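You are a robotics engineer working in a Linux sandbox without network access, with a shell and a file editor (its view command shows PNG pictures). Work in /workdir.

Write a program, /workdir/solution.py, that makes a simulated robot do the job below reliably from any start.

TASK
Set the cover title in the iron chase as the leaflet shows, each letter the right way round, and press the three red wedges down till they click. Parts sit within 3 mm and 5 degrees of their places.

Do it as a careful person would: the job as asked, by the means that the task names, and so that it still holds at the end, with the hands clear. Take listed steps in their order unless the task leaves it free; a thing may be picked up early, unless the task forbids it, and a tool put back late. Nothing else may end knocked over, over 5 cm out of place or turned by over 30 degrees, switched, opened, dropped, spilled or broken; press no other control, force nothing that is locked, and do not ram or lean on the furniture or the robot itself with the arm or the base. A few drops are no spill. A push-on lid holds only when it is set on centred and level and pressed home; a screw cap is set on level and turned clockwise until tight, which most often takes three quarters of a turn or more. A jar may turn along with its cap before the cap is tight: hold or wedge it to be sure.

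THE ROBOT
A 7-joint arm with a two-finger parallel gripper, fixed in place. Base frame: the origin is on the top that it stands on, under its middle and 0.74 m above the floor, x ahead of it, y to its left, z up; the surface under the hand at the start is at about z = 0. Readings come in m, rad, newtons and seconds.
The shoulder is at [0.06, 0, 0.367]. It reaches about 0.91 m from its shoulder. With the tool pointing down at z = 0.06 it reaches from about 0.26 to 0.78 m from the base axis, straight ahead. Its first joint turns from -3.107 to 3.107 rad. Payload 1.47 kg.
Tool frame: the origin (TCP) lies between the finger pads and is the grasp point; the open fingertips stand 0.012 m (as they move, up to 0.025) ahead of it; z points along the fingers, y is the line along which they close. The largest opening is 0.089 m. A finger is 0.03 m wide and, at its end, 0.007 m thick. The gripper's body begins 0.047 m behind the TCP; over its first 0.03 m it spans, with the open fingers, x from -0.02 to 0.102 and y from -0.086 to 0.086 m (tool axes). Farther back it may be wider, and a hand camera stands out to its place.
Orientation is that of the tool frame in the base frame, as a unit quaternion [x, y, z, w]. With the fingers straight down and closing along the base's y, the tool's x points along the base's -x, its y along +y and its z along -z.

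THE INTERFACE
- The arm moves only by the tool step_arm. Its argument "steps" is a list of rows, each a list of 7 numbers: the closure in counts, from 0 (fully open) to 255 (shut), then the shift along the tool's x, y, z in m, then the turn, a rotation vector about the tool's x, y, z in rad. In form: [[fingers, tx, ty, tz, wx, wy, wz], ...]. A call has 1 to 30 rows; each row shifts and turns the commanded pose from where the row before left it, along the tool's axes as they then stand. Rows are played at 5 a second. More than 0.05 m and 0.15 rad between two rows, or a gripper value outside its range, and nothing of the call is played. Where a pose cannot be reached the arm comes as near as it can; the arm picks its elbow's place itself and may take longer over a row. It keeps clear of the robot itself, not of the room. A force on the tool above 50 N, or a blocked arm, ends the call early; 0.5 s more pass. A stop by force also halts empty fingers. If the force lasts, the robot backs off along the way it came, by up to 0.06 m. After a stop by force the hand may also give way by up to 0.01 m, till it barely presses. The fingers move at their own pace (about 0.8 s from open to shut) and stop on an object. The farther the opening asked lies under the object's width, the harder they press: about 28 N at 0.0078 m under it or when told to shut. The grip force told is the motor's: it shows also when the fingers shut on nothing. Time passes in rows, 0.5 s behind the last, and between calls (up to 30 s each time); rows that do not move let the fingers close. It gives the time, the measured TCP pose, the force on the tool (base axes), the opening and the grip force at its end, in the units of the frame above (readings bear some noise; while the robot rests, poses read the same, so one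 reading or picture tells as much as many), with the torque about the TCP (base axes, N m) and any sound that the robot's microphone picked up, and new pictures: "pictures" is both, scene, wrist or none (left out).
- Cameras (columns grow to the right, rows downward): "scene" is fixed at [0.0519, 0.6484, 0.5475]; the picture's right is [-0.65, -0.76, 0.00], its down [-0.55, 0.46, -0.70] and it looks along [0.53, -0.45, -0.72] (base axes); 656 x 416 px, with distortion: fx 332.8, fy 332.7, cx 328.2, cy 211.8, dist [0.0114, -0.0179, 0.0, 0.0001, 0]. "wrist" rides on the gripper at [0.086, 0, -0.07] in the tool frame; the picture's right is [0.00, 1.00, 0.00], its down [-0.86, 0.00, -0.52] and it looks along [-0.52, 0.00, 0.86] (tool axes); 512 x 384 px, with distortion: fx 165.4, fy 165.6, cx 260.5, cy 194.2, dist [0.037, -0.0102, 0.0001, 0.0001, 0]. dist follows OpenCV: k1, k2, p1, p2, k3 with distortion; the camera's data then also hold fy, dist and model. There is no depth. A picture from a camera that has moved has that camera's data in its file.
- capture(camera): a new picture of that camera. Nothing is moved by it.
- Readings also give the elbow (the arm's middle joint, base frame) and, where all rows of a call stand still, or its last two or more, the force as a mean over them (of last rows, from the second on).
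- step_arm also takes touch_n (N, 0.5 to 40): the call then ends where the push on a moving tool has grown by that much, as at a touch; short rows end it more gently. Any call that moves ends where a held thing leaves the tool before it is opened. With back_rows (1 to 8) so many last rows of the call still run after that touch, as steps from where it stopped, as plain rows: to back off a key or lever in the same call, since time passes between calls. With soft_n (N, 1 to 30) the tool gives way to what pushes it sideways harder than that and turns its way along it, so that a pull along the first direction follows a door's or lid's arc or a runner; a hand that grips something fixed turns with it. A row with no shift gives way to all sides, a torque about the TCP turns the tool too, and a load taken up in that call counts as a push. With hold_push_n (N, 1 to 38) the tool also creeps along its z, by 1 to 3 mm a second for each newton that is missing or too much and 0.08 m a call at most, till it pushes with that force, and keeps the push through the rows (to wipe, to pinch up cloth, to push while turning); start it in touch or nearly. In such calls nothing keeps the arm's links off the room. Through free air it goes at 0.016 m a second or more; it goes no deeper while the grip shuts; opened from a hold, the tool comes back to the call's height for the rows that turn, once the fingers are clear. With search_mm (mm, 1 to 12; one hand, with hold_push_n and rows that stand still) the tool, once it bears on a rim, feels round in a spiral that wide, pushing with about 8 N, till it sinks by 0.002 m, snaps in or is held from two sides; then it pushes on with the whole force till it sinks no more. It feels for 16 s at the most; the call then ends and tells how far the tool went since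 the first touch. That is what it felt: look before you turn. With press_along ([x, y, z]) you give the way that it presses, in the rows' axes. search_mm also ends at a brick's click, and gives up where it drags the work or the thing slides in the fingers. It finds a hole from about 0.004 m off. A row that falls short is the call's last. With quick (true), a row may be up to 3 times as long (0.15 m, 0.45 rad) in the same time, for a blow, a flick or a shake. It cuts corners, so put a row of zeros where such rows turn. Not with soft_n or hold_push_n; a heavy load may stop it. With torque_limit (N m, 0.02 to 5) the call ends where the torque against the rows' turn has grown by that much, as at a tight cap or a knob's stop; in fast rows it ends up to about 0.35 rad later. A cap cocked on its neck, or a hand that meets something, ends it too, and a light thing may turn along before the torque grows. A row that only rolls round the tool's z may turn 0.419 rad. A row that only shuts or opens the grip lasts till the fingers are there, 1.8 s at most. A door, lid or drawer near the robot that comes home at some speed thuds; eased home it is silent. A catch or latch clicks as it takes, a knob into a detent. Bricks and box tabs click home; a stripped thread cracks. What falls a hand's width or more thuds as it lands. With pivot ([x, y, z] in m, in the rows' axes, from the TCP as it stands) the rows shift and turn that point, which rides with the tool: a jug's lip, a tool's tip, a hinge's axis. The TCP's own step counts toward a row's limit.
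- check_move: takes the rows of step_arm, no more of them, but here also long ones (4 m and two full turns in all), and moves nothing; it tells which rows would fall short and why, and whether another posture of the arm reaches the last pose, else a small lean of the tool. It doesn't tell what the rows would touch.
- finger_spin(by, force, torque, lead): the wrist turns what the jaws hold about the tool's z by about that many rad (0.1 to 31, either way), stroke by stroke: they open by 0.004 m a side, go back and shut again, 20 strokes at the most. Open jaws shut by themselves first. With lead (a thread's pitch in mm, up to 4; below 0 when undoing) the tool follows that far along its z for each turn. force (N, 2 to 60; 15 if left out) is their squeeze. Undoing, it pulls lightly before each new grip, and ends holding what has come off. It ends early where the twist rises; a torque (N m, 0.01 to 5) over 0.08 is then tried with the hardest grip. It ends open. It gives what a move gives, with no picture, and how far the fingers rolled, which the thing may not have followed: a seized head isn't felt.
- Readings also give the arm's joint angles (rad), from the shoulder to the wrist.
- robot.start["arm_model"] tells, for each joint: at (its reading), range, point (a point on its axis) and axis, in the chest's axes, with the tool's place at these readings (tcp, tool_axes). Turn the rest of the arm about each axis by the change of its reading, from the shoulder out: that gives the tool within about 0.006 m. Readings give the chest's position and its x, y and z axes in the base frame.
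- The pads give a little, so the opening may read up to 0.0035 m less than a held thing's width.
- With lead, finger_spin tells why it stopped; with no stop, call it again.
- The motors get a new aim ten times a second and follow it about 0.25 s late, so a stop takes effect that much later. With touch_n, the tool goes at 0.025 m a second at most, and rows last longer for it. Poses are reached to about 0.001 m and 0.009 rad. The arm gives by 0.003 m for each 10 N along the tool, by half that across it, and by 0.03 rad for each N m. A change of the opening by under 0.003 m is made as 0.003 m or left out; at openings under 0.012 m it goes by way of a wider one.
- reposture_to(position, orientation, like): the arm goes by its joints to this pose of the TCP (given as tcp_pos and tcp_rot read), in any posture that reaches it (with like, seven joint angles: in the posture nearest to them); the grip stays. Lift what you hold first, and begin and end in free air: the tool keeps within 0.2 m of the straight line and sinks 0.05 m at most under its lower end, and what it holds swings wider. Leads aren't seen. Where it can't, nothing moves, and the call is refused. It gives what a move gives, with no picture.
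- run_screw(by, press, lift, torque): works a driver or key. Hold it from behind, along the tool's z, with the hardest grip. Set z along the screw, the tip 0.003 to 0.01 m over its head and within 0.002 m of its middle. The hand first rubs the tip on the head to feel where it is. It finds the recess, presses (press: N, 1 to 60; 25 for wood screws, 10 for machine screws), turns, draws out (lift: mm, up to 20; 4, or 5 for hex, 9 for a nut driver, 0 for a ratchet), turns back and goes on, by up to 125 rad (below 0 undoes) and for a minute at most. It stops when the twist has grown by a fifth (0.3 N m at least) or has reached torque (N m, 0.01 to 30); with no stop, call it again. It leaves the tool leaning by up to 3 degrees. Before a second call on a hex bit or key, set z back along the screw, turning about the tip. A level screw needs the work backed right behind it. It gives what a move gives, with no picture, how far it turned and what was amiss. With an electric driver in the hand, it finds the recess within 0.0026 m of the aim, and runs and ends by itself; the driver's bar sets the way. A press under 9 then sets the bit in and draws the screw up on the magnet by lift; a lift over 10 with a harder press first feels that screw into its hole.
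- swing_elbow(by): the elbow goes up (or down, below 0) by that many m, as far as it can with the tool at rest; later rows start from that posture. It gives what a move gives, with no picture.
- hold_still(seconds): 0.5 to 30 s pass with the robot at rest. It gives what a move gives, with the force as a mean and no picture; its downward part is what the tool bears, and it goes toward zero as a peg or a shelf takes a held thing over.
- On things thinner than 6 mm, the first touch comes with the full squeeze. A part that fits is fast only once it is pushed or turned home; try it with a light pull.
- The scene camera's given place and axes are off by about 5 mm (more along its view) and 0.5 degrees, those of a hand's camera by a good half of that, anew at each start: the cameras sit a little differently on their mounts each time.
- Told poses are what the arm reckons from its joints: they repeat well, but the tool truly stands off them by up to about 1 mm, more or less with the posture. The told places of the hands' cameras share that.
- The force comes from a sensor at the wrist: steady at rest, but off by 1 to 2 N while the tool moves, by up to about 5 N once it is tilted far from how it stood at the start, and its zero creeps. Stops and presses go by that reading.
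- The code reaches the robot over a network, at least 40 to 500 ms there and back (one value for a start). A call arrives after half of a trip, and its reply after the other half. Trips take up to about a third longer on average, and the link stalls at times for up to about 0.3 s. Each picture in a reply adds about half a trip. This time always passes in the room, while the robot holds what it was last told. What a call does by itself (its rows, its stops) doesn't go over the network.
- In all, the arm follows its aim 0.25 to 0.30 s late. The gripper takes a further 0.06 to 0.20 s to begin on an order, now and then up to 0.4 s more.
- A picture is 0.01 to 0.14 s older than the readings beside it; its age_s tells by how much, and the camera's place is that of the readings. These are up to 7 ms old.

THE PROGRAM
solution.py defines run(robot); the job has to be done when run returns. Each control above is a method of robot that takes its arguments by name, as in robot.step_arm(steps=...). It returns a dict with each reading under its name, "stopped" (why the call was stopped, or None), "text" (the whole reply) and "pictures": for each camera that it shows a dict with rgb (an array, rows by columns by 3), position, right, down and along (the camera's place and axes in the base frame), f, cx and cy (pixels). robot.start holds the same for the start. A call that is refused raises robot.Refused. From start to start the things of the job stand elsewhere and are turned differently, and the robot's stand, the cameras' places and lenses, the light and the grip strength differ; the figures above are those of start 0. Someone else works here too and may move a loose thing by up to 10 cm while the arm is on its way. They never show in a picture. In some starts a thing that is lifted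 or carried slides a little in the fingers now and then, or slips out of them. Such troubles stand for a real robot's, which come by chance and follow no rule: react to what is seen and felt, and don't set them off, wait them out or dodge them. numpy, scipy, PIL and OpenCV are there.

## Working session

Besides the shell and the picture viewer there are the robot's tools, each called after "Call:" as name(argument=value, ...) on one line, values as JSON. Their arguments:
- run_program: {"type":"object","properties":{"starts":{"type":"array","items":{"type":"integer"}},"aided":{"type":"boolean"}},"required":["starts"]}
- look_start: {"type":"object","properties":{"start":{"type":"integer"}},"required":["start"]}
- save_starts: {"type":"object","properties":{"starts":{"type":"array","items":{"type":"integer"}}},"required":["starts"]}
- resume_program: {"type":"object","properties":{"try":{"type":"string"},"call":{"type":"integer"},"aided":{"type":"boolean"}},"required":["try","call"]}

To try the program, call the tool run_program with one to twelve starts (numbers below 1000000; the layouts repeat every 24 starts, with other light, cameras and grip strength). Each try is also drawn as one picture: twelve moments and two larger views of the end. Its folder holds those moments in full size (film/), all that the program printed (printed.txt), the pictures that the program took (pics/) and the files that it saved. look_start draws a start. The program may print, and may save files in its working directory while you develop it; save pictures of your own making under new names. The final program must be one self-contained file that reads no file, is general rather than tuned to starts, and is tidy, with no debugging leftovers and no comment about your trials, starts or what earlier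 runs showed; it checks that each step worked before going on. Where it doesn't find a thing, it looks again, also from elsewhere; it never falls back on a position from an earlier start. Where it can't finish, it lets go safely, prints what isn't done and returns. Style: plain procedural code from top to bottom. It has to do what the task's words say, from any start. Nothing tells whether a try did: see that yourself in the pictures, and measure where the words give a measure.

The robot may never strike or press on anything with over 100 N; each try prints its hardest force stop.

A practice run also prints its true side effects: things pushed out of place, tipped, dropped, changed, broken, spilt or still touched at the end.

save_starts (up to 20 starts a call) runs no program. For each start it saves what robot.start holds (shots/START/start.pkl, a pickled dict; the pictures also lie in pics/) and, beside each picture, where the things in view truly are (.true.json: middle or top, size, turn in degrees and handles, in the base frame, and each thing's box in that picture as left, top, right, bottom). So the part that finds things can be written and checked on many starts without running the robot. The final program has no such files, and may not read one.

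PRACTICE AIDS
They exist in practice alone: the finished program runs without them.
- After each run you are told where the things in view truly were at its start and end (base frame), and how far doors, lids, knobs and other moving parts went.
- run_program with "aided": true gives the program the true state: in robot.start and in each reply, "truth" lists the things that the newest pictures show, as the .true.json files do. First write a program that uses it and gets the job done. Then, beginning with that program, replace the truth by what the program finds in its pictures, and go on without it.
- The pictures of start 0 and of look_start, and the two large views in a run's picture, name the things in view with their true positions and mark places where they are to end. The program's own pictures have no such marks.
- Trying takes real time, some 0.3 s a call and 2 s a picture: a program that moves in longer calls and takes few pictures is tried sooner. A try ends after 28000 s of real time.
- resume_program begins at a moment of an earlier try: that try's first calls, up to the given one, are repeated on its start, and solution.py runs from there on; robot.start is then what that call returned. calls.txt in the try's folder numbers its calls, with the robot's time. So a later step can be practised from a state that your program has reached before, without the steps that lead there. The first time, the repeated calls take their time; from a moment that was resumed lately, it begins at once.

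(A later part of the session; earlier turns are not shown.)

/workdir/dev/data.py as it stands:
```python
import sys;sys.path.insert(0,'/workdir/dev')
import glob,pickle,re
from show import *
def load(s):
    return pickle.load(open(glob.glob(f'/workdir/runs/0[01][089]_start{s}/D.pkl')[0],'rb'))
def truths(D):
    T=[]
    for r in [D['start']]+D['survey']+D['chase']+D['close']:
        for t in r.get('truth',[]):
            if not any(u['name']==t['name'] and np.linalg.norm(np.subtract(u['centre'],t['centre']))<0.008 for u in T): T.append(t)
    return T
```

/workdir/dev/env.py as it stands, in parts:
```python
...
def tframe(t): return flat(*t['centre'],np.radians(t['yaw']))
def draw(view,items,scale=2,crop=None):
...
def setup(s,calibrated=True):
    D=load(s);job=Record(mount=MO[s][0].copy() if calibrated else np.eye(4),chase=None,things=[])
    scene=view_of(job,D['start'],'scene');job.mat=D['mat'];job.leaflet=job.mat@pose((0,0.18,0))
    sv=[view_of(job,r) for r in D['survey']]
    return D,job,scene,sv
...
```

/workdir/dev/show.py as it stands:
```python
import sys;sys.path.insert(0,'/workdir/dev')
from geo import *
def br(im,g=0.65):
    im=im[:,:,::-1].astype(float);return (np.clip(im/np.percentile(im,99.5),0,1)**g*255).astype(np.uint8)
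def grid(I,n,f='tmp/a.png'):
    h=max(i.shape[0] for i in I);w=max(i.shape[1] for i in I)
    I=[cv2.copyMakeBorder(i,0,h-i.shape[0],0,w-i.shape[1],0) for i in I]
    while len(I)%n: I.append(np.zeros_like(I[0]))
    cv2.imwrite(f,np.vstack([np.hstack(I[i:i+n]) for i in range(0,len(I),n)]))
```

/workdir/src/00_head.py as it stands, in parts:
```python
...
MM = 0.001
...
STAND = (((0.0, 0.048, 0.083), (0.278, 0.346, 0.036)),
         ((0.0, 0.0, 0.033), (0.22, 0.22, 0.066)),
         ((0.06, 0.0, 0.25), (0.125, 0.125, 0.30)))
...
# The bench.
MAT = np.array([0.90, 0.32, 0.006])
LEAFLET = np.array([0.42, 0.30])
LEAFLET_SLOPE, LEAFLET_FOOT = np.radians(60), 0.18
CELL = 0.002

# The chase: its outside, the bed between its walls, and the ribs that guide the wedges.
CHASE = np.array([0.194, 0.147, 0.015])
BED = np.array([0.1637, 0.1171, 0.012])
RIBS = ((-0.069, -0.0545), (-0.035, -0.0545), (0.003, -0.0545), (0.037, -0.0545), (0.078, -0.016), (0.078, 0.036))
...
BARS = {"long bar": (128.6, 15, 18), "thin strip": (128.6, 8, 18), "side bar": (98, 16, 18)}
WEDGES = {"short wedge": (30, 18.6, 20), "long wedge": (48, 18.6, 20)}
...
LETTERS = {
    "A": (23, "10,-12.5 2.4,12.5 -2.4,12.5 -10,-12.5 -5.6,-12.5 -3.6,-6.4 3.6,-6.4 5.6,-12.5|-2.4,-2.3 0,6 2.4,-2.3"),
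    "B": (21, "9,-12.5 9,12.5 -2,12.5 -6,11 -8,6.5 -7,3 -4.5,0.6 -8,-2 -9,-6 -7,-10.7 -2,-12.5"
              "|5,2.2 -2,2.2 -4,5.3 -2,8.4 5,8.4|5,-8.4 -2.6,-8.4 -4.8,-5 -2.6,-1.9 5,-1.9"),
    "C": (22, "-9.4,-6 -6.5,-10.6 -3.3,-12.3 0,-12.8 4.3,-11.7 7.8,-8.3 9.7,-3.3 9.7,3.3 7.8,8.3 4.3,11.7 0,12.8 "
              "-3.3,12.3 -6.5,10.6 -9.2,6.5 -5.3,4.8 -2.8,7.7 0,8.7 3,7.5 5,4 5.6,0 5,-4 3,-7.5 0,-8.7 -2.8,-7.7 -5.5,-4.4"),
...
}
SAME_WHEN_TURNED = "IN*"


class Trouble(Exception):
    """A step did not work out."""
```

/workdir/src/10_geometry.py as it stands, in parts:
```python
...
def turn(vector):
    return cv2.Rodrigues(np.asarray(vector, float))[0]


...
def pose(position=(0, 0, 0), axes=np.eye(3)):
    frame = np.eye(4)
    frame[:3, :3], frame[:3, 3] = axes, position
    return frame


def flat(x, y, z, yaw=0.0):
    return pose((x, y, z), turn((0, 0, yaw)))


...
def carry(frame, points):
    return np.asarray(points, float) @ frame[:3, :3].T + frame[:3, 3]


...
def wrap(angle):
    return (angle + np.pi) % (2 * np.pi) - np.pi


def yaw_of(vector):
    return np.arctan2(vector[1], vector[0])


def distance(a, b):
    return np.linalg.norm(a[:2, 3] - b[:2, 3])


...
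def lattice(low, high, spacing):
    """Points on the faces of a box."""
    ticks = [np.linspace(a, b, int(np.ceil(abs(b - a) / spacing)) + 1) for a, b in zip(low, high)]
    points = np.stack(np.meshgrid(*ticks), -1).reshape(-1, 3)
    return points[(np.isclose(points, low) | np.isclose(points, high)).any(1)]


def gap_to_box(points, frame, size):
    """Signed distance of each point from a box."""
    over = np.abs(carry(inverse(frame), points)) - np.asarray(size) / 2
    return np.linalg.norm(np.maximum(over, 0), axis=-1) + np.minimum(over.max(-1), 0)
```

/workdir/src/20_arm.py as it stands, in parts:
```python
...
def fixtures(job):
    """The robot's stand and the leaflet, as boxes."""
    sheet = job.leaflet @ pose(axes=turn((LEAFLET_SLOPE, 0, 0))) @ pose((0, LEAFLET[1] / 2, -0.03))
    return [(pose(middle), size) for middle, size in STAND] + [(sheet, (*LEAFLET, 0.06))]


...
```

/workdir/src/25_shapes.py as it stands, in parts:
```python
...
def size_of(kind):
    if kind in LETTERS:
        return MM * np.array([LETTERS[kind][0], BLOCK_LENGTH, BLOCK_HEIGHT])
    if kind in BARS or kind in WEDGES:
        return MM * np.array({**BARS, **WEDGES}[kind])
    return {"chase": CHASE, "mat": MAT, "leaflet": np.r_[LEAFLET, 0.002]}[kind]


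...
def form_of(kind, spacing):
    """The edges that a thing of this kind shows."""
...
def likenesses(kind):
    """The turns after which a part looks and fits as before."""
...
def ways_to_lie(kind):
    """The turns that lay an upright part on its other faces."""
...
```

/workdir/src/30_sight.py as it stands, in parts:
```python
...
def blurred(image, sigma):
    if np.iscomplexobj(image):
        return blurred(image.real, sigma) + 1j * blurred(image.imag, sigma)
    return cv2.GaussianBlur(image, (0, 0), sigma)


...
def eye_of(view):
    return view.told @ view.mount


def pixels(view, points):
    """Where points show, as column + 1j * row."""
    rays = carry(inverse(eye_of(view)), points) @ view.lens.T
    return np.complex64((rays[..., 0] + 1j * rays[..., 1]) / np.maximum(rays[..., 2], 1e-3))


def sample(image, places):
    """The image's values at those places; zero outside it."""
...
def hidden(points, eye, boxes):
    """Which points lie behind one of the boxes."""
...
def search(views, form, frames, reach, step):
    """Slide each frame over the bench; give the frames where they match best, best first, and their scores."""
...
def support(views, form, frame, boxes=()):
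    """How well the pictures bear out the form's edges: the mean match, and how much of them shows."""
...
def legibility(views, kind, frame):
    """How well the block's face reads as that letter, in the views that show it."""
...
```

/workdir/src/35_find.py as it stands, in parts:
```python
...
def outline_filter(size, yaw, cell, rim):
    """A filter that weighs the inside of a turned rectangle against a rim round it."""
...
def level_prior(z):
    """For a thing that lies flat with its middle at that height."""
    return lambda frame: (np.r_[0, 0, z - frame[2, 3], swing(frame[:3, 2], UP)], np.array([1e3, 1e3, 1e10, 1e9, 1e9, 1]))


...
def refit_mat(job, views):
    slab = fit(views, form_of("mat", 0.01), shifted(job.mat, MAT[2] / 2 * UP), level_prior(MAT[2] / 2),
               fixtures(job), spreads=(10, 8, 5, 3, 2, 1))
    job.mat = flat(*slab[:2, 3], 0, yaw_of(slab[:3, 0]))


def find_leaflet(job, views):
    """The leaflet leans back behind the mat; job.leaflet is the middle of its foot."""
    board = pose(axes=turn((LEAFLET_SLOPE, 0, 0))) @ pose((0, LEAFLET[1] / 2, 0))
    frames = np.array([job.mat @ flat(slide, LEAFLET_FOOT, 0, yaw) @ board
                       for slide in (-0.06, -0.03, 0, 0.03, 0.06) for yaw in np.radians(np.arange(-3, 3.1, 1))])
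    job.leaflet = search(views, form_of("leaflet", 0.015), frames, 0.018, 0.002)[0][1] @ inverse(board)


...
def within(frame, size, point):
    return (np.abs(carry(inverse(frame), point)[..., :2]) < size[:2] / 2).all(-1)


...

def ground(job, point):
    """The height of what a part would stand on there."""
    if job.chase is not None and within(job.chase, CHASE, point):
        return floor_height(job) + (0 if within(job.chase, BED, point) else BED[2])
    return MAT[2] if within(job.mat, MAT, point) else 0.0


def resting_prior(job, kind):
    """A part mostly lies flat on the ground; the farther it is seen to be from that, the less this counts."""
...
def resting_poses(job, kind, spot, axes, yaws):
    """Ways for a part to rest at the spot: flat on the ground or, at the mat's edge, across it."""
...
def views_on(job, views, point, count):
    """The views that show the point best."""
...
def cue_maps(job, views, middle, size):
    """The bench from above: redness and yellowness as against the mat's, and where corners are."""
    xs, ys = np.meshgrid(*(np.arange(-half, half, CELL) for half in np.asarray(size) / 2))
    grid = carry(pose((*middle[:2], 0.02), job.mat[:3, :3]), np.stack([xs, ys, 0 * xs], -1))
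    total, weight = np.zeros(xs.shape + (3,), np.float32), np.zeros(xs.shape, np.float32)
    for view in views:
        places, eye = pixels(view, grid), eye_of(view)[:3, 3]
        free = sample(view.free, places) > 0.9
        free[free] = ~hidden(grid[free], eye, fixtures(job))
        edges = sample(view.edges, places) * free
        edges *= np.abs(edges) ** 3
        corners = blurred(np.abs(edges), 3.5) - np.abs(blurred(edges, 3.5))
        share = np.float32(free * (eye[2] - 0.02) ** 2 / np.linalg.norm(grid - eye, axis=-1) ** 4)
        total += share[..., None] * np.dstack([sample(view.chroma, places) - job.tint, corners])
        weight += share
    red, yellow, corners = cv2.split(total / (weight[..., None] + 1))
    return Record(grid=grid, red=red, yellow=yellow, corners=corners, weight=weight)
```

View /workdir/tmp/a.png

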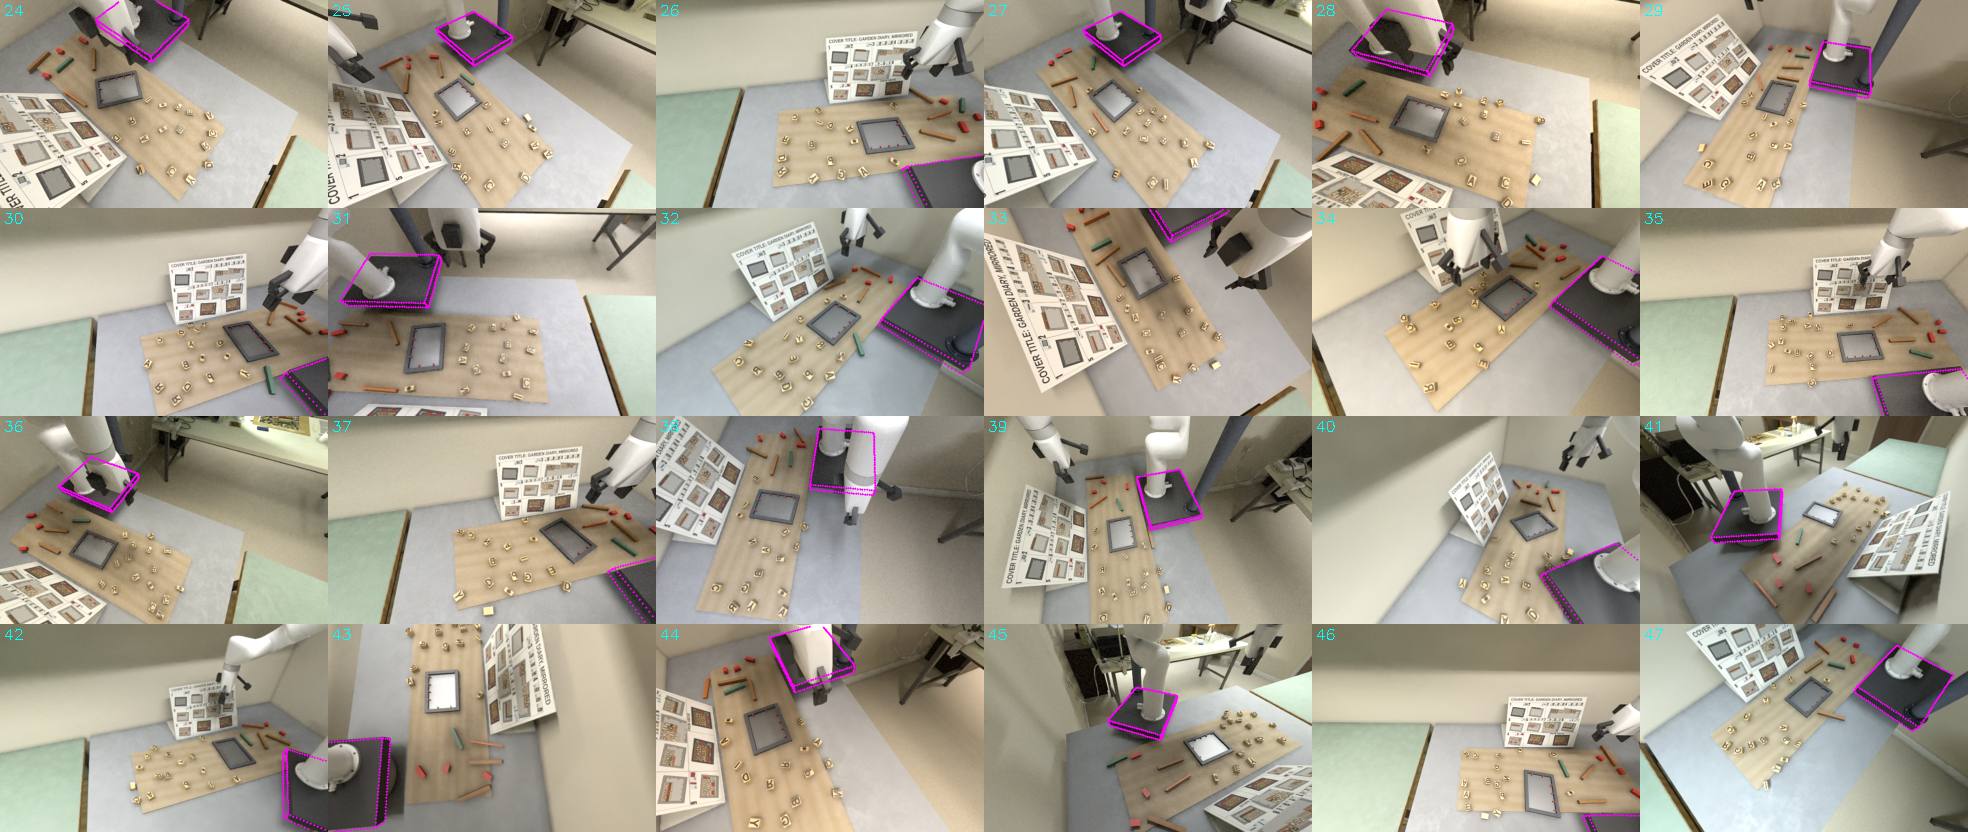

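```bash
cd /workdir && sed -i 's/MAT = np.array(\[0.90, 0.32, 0.006\])/MAT = np.array([0.90, 0.329, 0.006])/' src/00_head.py && cat > tmp/t4.py <<'E'
import sys;sys.path.insert(0,'dev')
from env import *
I=[]
xs,ys=np.meshgrid(np.arange(-0.9,0.9,0.004),np.arange(0.6,-0.6,-0.004))
for s in (26,29,30,32,35,37,39,40,41,42,45,46):
    D,job,scene,sv=setup(s)
    refit_mat(job,sv)
    G=carry(job.mat,np.stack([xs,ys,0*xs],-1))
    tot=0;w=0
    for v in [scene]+sv:
        pl=pixels(v,G);d=G-eye_of(v)[:3,3];f=sample(v.free,pl)*(d@eye_of(v)[:3,2]>0.05)/np.linalg.norm(d,axis=-1)**4*(3 if v is scene else 1)
        tot=tot+f[...,None]*sample(v.rgb/v.rgb.mean(),pl);w=w+f
    im=br(tot/(w[...,None]+1e-6))
    for x in np.arange(-0.8,0.9,0.1): cv2.line(im,(int((x+0.9)/0.004),145),(int((x+0.9)/0.004),155),(255,0,0))
    for y in np.arange(-0.5,0.6,0.1): cv2.line(im,(220,int((0.6-y)/0.004)),(230,int((0.6-y)/0.004)),(255,0,0))
    cv2.putText(im,str(s),(3,15),0,0.5,(255,255,0),1);I.append(im)
grid(I,4)
E
python tmp/t4.py
```

```text
(no output)
```

View /workdir/tmp/a.png

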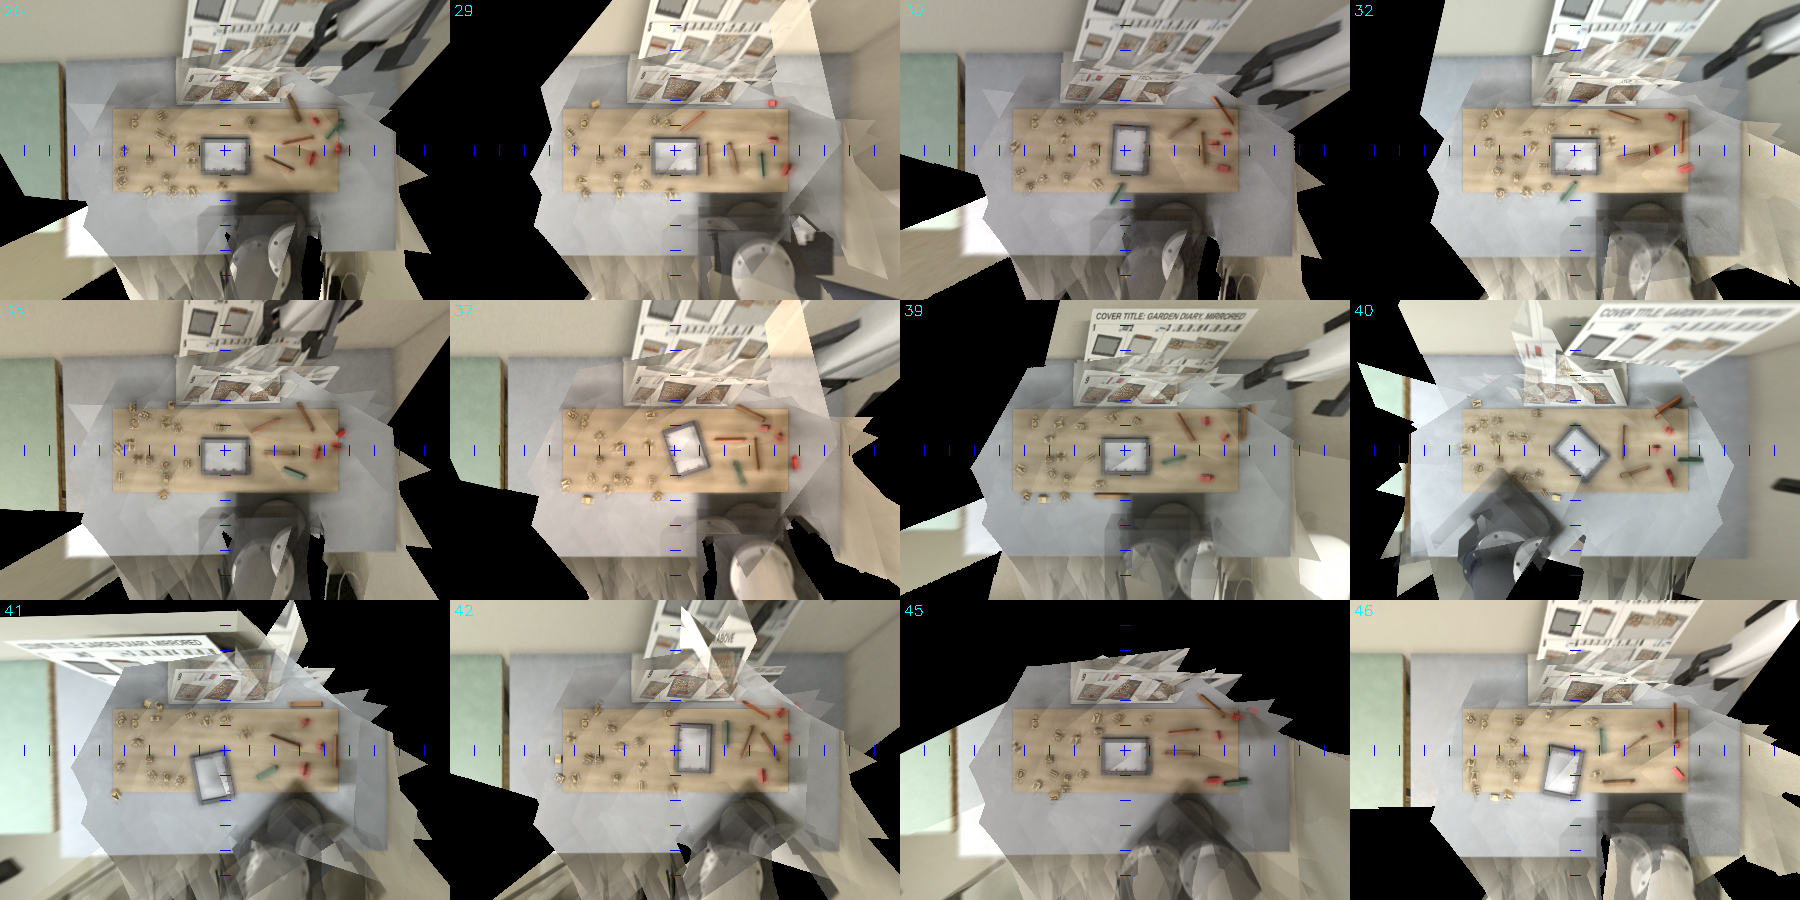

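```bash
cd /workdir && python - <<'E'
s=open('src/20_arm.py').read()
s=s.replace('''    """The robot's stand and the leaflet, as boxes."""''','''    """The robot's stand, the leaflet and the walls, as boxes."""''')
s=s.replace('''    return [(pose(middle), size) for middle, size in STAND] + [(sheet, (*LEAFLET, 0.06))]''','''    return [(pose(middle), size) for middle, size in STAND] + [(sheet, (*LEAFLET, 0.06))] \\
        + [(job.mat @ pose(middle), size) for middle, size in WALLS]''')
open('src/20_arm.py','w').write(s)
s=open('src/00_head.py').read()
s=s.replace("CELL = 0.002\n","WALLS = (((0.0, 0.56, 0.5), (2.0, 0.4, 1.2)), ((0.85, 0.0, 0.5), (0.4, 2.0, 1.2)))\nCELL = 0.002\n")
open('src/00_head.py','w').write(s)
s=open('src/35_find.py').read()
s=s.replace("free[free] = ~hidden(grid[free], eye, fixtures(job))","free[free] = ~hidden(eye + (grid[free] - eye) * eye[2] / (eye[2] - 0.02), eye, fixtures(job))")
s+='''

def tint_of(job, views):
    """The mat's colour, which the other colours are measured against."""
    points = carry(job.mat, list(product(np.linspace(-0.42, 0.42, 40), np.linspace(-0.14, 0.14, 14), [MAT[2]])))
    return np.median(np.concatenate([sample(view.chroma, pixels(view, points))[sample(view.free, pixels(view, points)) > 0.9]
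                                     for view in views]), axis=0)


def hue_of(job, views, kind, frame):
    """A part's redness and yellowness."""
    points = carry(frame, lattice(-0.3 * size_of(kind), 0.3 * size_of(kind), 0.004))
    return np.median(np.concatenate([sample(view.chroma, pixels(view, points))[sample(view.free, pixels(view, points)) > 0.9]
                                     for view in views] + [[job.tint]]), axis=0) - job.tint


def peaks(maps, cue, size, least):
    """Spots and turns at which a rectangle of that size stands out in the cue, the clearest first."""
    yaws = np.arange(0, np.pi, 0.01 / max(size)) if size[0] != size[1] else [0.0]
    scores = np.array([cv2.filter2D(np.float32(cue), -1, outline_filter(np.array(size), yaw, CELL, 0.012)) for yaw in yaws])
    best = scores.max(0)
    rows, columns = np.nonzero((best == cv2.dilate(best, np.ones((9, 9)))) & (best > least))
    across = yaw_of(maps.grid[0, 1] - maps.grid[0, 0])
    return [(maps.grid[row, column], across + yaws[scores[:, row, column].argmax()])
            for row, column in sorted(zip(rows, columns), key=lambda cell: -best[cell])]


def find_chase(job, views):
    """The chase is a grey rectangle, and its red ribs tell which way round it lies."""
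    maps = cue_maps(job, views, job.mat[:3, 3], MAT[:2] + 0.2)
    grey = np.clip(-maps.yellow, 0, 0.2) * within(job.mat, MAT, maps.grid)
    spot, yaw = peaks(maps, grey, CHASE[:2], 0.0)[0]
    level = MAT[2] + CHASE[2] / 2
    frames = np.array([flat(*spot[:2], level, yaw + quarter + swerve)
                       for quarter in (0, np.pi / 2) for swerve in np.arange(-0.3, 0.31, 0.03)])
    views = views_on(job, views, spot, 4)
    frame = search(views, form_of("chase", 0.008), frames, 0.045, 0.003)[0][1]
    frame = fit(views, form_of("chase", 0.004), frame, level_prior(level), spreads=(3, 2, 1.2))
    ribs = np.c_[RIBS, np.zeros(len(RIBS))]
    job.chase = max((frame, frame @ flat(0, 0, 0, np.pi)),
                    key=lambda option: sum(sample(blurred(view.chroma[..., 0], 2), pixels(view, carry(option, ribs))).sum()
                                           for view in views))


def box_of(thing):
    return thing.frame, size_of(thing.kind)


def appraise(job, views, kind, frame, others):
    """Fit a part of that kind from that pose, and weigh the evidence for it."""
    form = form_of(kind, 0.002 if kind not in BARS else 0.003)
    boxes = [box_of(thing) for thing in others if distance(thing.frame, frame) < 0.16] + fixtures(job)[:1]
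    if job.chase is not None and distance(job.chase, frame) < 0.2:
        boxes += chase_walls(job)
    frame = fit(views, form, frame, resting_prior(job, kind), boxes, spreads=(1.5, 1.0, 0.7, 0.5))
    match, seen = support(views, form, frame, boxes)
    read = legibility(views, kind, frame) if kind in LETTERS else 0.0
    red, yellow = hue_of(job, views, kind, frame)
    (least_red, most_red), (least_yellow, most_yellow) = HUES.get(kind, HUES["block"])
    real = match > 0.45 and seen > 12 and least_red < red < most_red and least_yellow < yellow < most_yellow
    return Record(kind=kind, frame=frame, match=match, read=read, real=real, hue=(red, yellow),
                  merit=(match - 0.3) * seen * (1 + max(read, 0) ** 2))


def recognise(job, views, options, spot, yaws, reach, others):
    """The part that explains the spot best, out of the options (kind and way of lying), or None."""
    trials = []
    for kind, axes in options:
        frames = resting_poses(job, kind, spot, axes, yaws)
        form = form_of(kind, 0.007 if kind in BARS else 0.004)
        trials += [(score, kind, frame) for score, frame in search(views[:3], form, frames, reach, 0.002)[:3]]
    trials.sort(key=lambda trial: -trial[0])
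    found = [appraise(job, views, kind, frame, others) for _, kind, frame in trials[:8]]
    found = [thing for thing in found if thing.real and not any(overlap(thing, other) for other in others)]
    return max(found, key=lambda thing: thing.merit, default=None)


def overlap(thing, other):
    core = size_of(thing.kind) / 2 - 0.003
    return gap_to_box(carry(thing.frame, lattice(-core, core, 0.006)), *box_of(other)).min() < -MM


def lying(kinds):
    return [(kind, axes) for kind in kinds for axes in ways_to_lie(kind)]


def upright(kinds):
    return [(kind, np.eye(3)) for kind in kinds]


def scan(job, views, middle, size, known):
    """The parts in that patch of the bench, other than the known ones."""
    maps = cue_maps(job, views, middle, size)
    found = []

    def spots(cue, footprint, least, berth):
        for spot, yaw in peaks(maps, cue, footprint, least):
            boxes = [box_of(thing) for thing in known + found] + chase_walls(job)
            if min(gap_to_box(np.r_[spot[:2], frame[2, 3]], frame, sides) for frame, sides in boxes) > berth:
                yield spot, yaw, views_on(job, views, spot, 4)

    def note(thing):
        found.extend([thing] if thing else [])

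    on_bench = np.maximum(maps.red, 0)
    for kinds, cue, footprint, least in ((WEDGES, np.clip(maps.red - maps.yellow - 0.45, 0, 0.3), (0.034, 0.019), 0.12),
                                         (["side bar"], np.clip(maps.yellow - maps.red - 0.15, 0, 0.2), (0.098, 0.016), 0.05),
                                         (["long bar", "thin strip"], np.minimum(on_bench, 0.25), (0.129, 0.014), 0.06)):
        for spot, yaw, near in spots(cue, footprint, least, 0.003):
            yaws = np.arange(0, 2 * np.pi, 0.2) if kinds is WEDGES else yaw + np.arange(-0.08, 0.09, 0.04)
            note(recognise(job, near, upright(kinds) + lying(kinds), spot, yaws, 0.01, known + found))
    yaws = np.arange(0, 2 * np.pi, np.pi / 12)
    wooden = maps.corners * (maps.yellow > -0.2)
    for standing in (True, False):
        for spot, _, near in spots(wooden, (0.022, 0.022), 0.03, 0.009):
            thing = recognise(job, near, upright(LETTERS) if standing else upright(LETTERS) + lying(LETTERS), spot, yaws, 0.01, known + found)
            note(thing if thing and (thing.read > 0.65 or not standing) else None)
    return found
'''
s=s.replace('''def ground(job''','''def chase_walls(job):
    """The walls and ribs of the chase, as boxes."""
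    wall, middle = (CHASE[0] - BED[0]) / 2, (CHASE + BED) / 4
    boxes = [((side * middle[0], 0, 0), (wall, *CHASE[1:])) for side in (1, -1)]
    boxes += [((0, side * middle[1], 0), (CHASE[0], wall, CHASE[2])) for side in (1, -1)]
    boxes += [((x, y, 0), (0.004, 0.008, CHASE[2]) if y < -0.05 else (0.008, 0.004, CHASE[2])) for x, y in RIBS]
    return [(job.chase @ pose(place), np.array(size)) for place, size in boxes]


def ground(job''')
open('src/35_find.py','w').write(s)
s=open('src/00_head.py').read()
s=s.replace('''SAME_WHEN_TURNED = "IN*"
''','''SAME_WHEN_TURNED = "IN*"

# Ranges of redness and of yellowness, as against the mat.
HUES = {"block": ((-0.2, 0.2), (-0.3, 0.5)), "long bar": ((0.05, 0.42), (-0.1, 0.6)),
        "thin strip": ((0.3, 1.2), (0.05, 1.0)), "side bar": ((-1.2, -0.25), (-0.5, 0.3)),
        "short wedge": ((0.45, 3.0), (-0.6, 0.1)), "long wedge": ((0.45, 3.0), (-0.6, 0.1))}
''')
open('src/00_head.py','w').write(s)
E
cat > tmp/t5.py <<'E'
import sys;sys.path.insert(0,'dev')
from env import *
from collections import Counter
from multiprocessing import Pool
WANT=Counter(list('NEDRAG*YRAID*BCP')+['long bar']*2+['thin strip','side bar','short wedge','short wedge','long wedge'])
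def nm(t):
    n=t['name'];return '*' if n.startswith('flower') else n[7].upper() if n.startswith('letter') else n
def one(s):
    cv2.setNumThreads(1)
    D,job,scene,sv=setup(s);t=time.time()
    refit_mat(job,sv);find_leaflet(job,sv);job.tint=tint_of(job,sv)
    find_chase(job,sv);c=tframe(D['start']['truth'][0]);t1=time.time()
    T=scan(job,sv,job.mat[:3,3],MAT[:2]+0.24,[])
    got=Counter(t.kind for t in T);msg=f"{s} chase {distance(c,job.chase)*1e3:.1f} {np.degrees(wrap(yaw_of(c[:3,0])-yaw_of(job.chase[:3,0]))):.1f} t {t1-t:.1f} {time.time()-t1:.1f} missing {dict(WANT-got)} extra {dict(got-WANT)}"
    for tr in D['survey'][-1]['truth'][1:]:
        b=min(T,key=lambda t:np.linalg.norm(t.frame[:3,3]-tr['centre']));e=np.linalg.norm(b.frame[:3,3]-tr['centre'])*1e3
        tilt=np.degrees(np.arccos(abs(b.frame[2,2]) if b.kind in BARS else b.frame[2,2]));dy=np.degrees(wrap((yaw_of(b.frame[:3,0])-np.radians(tr['yaw']))*len(likenesses(b.kind)[:2])))/len(likenesses(b.kind)[:2])
        if b.kind!=nm(tr) or e>2.5 or abs(tilt-tr['tilt'])>4 or (tr['tilt']<5 and abs(dy)>3): msg+=f"\n    {nm(tr)} tilt {tr['tilt']}: {b.kind} e {e:.1f} tilt {tilt:.0f} dy {dy:.0f} match {b.match:.2f} read {b.read:.2f}"
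    return msg,(job.mat,job.leaflet,job.tint,job.chase,T)
if __name__=='__main__':
    S=[int(a) for a in sys.argv[1:]] or range(24,48);out={}
    with Pool(2) as p:
        for s,(m,o) in zip(S,p.imap(one,S)): print(m,flush=True);out[s]=o
    if len(out)==24: pickle.dump(out,open('tmp/scan.pkl','wb'))
E
export OMP_NUM_THREADS=1 OPENBLAS_NUM_THREADS=1; timeout 560 python tmp/t5.py
```

```text
24 chase 1.3 -0.2 t 2.7 11.5 missing {} extra {}
    long bar tilt 0: long bar e 2.6 tilt 7 dy -0 match 0.72 read 0.00
25 chase 0.4 -0.1 t 2.6 14.8 missing {'Y': 1} extra {'A': 1}
    Y tilt 90: A e 0.6 tilt 90 dy -112 match 0.76 read 0.00
26 chase 1.3 0.4 t 2.6 11.8 missing {} extra {}
    long bar tilt 0: long bar e 1.9 tilt 75 dy 0 match 0.75 read 0.00
27 chase 1.0 0.1 t 2.6 11.4 missing {} extra {}
28 chase 0.8 0.0 t 2.4 15.5 missing {} extra {}
    * tilt 90: * e 3.8 tilt 90 dy -48 match 0.72 read 0.00
29 chase 0.5 0.2 t 2.6 18.3 missing {'*': 1} extra {'I': 1}
    * tilt 90: I e 1.6 tilt 90 dy -45 match 0.70 read 0.00
30 chase 0.4 0.1 t 2.9 10.6 missing {} extra {}
31 chase 0.4 0.2 t 2.8 10.8 missing {} extra {}
32 chase 0.9 0.1 t 2.7 11.7 missing {} extra {}
33 chase 1.1 -0.3 t 2.5 12.9 missing {'I': 1} extra {}
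    I tilt 0: C e 32.0 tilt 0 dy -180 match 0.69 read 0.84
    long bar tilt 0: long bar e 1.3 tilt 4 dy 0 match 0.74 read 0.00
34 chase 0.1 -0.1 t 2.4 11.1 missing {} extra {}
    long bar tilt 0: long bar e 1.5 tilt 8 dy 0 match 0.73 read 0.00
35 chase 1.5 0.3 t 2.6 14.2 missing {} extra {}
36 chase 0.1 -0.4 t 2.4 10.6 missing {} extra {}
37 chase 0.5 -0.0 t 2.6 17.3 missing {'R': 1} extra {'G': 1}
    R tilt 90: G e 1.1 tilt 90 dy 138 match 0.75 read 0.00
38 chase 1.3 -0.4 t 2.7 13.8 missing {} extra {}
39 chase 0.8 0.2 t 2.7 17.8 missing {'G': 1} extra {'B': 1}
    G tilt 90: B e 1.0 tilt 90 dy 112 match 0.77 read 0.00
40 chase 1.0 0.2 t 2.7 16.6 missing {'*': 1} extra {'I': 1}
    * tilt 90: I e 2.8 tilt 90 dy 37 match 0.65 read 0.42
41 chase 1.0 0.2 t 2.4 11.0 missing {} extra {}
42 chase 0.4 -0.1 t 2.2 12.3 missing {'R': 1} extra {'A': 1}
    R tilt 90: A e 7.0 tilt 73 dy 9 match 0.67 read 0.14
    G tilt 13: G e 0.8 tilt 9 dy -2 match 0.71 read 0.86
43 chase 1.1 -0.0 t 2.7 11.5 missing {} extra {}
44 chase 0.7 0.2 t 2.4 12.9 missing {} extra {}
45 chase 1.1 -0.2 t 2.6 14.9 missing {} extra {}
46 chase 0.8 -0.4 t 2.6 17.0 missing {} extra {}
    Y tilt 20: Y e 1.6 tilt 15 dy 2 match 0.64 read 0.59
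    I tilt 90: I e 3.9 tilt 90 dy -26 match 0.70 read 0.42
47 chase 1.0 0.0 t 2.5 14.4 missing {} extra {}
```

```bash
cd /workdir && cat > tmp/t6.py <<'E'
import sys;sys.path.insert(0,'dev')
from env import *
S=pickle.load(open('tmp/scan.pkl','rb'));I=[]
def show(s,pick):
    D,job,scene,sv=setup(s);job.mat,job.leaflet,job.tint,job.chase,T=S[s]
    c=pick(T,D)
    vs=views_on(job,sv,c,4);vs+=[vs[-1]]*(4-len(vs))
    for v in vs: I.append(draw(v,[(form_of(t.kind,0.002),t.frame) for t in T if np.linalg.norm(t.frame[:3,3]-c)<0.08],3,(c,250)))
tr=lambda n:lambda T,D:np.array([t for t in D['start']['truth'] if t['name']==n][0]['centre'])
show(33,tr('letter i block'));show(42,lambda T,D:np.array([t for t in D['start']['truth'] if t['tilt']==90][0]['centre']))
show(26,lambda T,D:[t for t in T if t.kind=='long bar' and t.frame[2,2]<0.9][0].frame[:3,3])
for s in range(24,48):
    for t in S[s][4]:
        if t.kind not in LETTERS and t.kind!='long bar' and abs(t.frame[2,2])<0.995 or t.kind in WEDGES and t.frame[2,2]<0: print(s,t.kind,t.frame[2,:3],round(t.frame[2,3]*1e3,1),round(t.match,2))
for s in (27,29,37):
    for t in S[s][4]:
        if t.kind in WEDGES: show(s,lambda T,D:t.frame[:3,3])
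for k in HUES:
    H=np.array([(*t.hue,t.match) for s in S for t in S[s][4] if t.kind==k or k=='block' and t.kind in LETTERS]);print(k,H.min(0),H.max(0))
grid(I,8)
E
python tmp/t6.py
```

```text
27 short wedge [-0.    1.    0.02] 8.8 0.66
27 long wedge [-0.02  0.16  0.99] 12.6 0.72
28 long wedge [-0.14 -0.04  0.99] 14.9 0.76
30 side bar [0.1  0.05 0.99] 14.2 0.73
31 short wedge [-0.23 -0.    0.97] 13.8 0.78
34 short wedge [0.23 0.01 0.97] 13.7 0.75
35 short wedge [-0.26  0.21  0.94] 15.7 0.74
36 long wedge [-0.11  0.07  0.99] 14.5 0.74
37 long wedge [-0.01 -0.   -1.  ] 11.4 0.65
40 side bar [ 0.13 -0.16  0.98] 12.2 0.72
44 thin strip [-0.01  1.    0.01] 4.5 0.84
47 short wedge [0.18 0.22 0.96] 14.5 0.7
block [-0.07 -0.04  0.54] [0.1  0.25 0.78]
long bar [0.16 0.08 0.65] [0.27 0.34 0.83]
thin strip [0.51 0.21 0.75] [0.64 0.52 0.86]
side bar [-0.5  -0.09  0.69] [-0.4   0.04  0.82]
short wedge [ 0.78 -0.17  0.66] [ 1.28 -0.01  0.8 ]
long wedge [ 0.89 -0.17  0.65] [ 1.21 -0.02  0.81]
```

View /workdir/tmp/a.png

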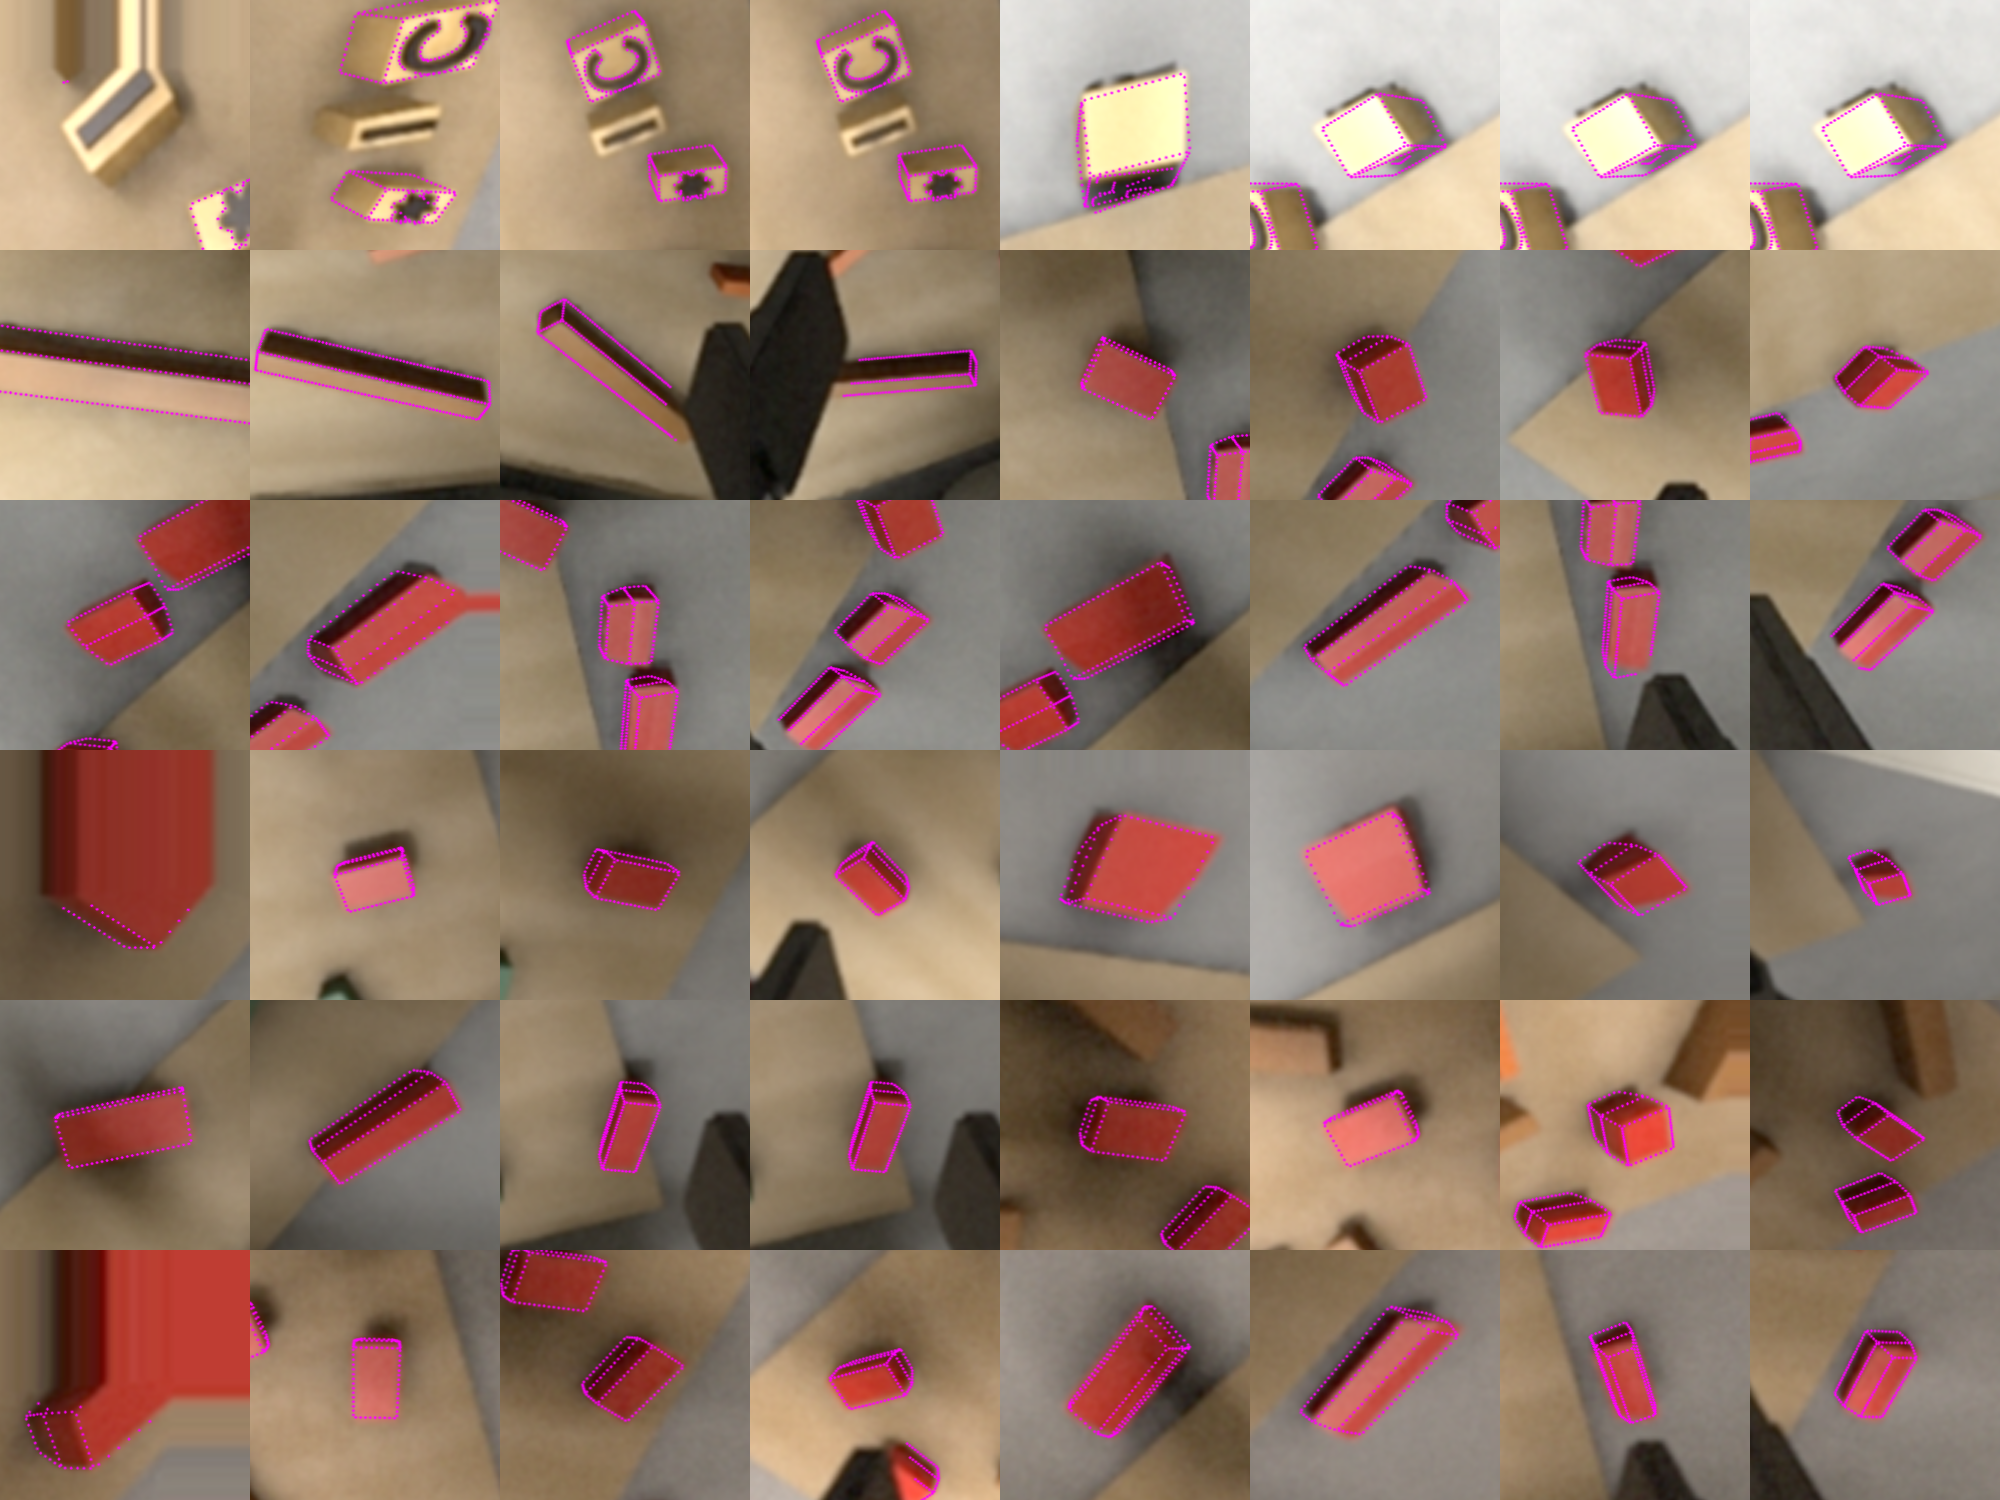

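```bash
cd /workdir && cat > tmp/t7.py <<'E'
import sys;sys.path.insert(0,'dev')
from env import *
S=pickle.load(open('tmp/scan.pkl','rb'));I=[]
u=(np.arange(330)-164.5)*0.2*MM;w=-(np.arange(200)-99.5)*0.2*MM;U,W=np.meshgrid(u,w)
for s in (27,29,37):
    D,job,scene,sv=setup(s);job.mat,job.leaflet,job.tint,job.chase,T=S[s]
    for t in T:
        if t.kind in WEDGES and t.frame[2,3]<0.0135:
            c=t.frame[:3,3];G=carry(flat(c[0],c[1],0.0186,yaw_of(t.frame[:3,0])),np.stack([U,W,0*U],-1))
            vs=views_on(job,sv,c,4);vs=sorted(vs,key=lambda v:distance(eye_of(v),t.frame))
            for v in (vs+vs)[:3]:
                im=br(sample(v.rgb,pixels(v,G)),0.8);d=eye_of(v)[:3,3]-c;d=turn((0,0,-yaw_of(t.frame[:3,0])))@d
                for x in range(15,330,50): cv2.line(im,(x,0),(x,5),(255,0,0))
                for y in range(0,200,50): cv2.line(im,(0,y),(5,y),(255,0,0))
                cv2.putText(im,f'{s} {d[0]/d[2]:.2f} {d[1]/d[2]:.2f}',(3,190),0,0.5,(255,0,0),1);I.append(cv2.resize(im,None,fx=1.5,fy=1.5))
grid(I,3)
E
python tmp/t7.py
```

```text
(no output)
```

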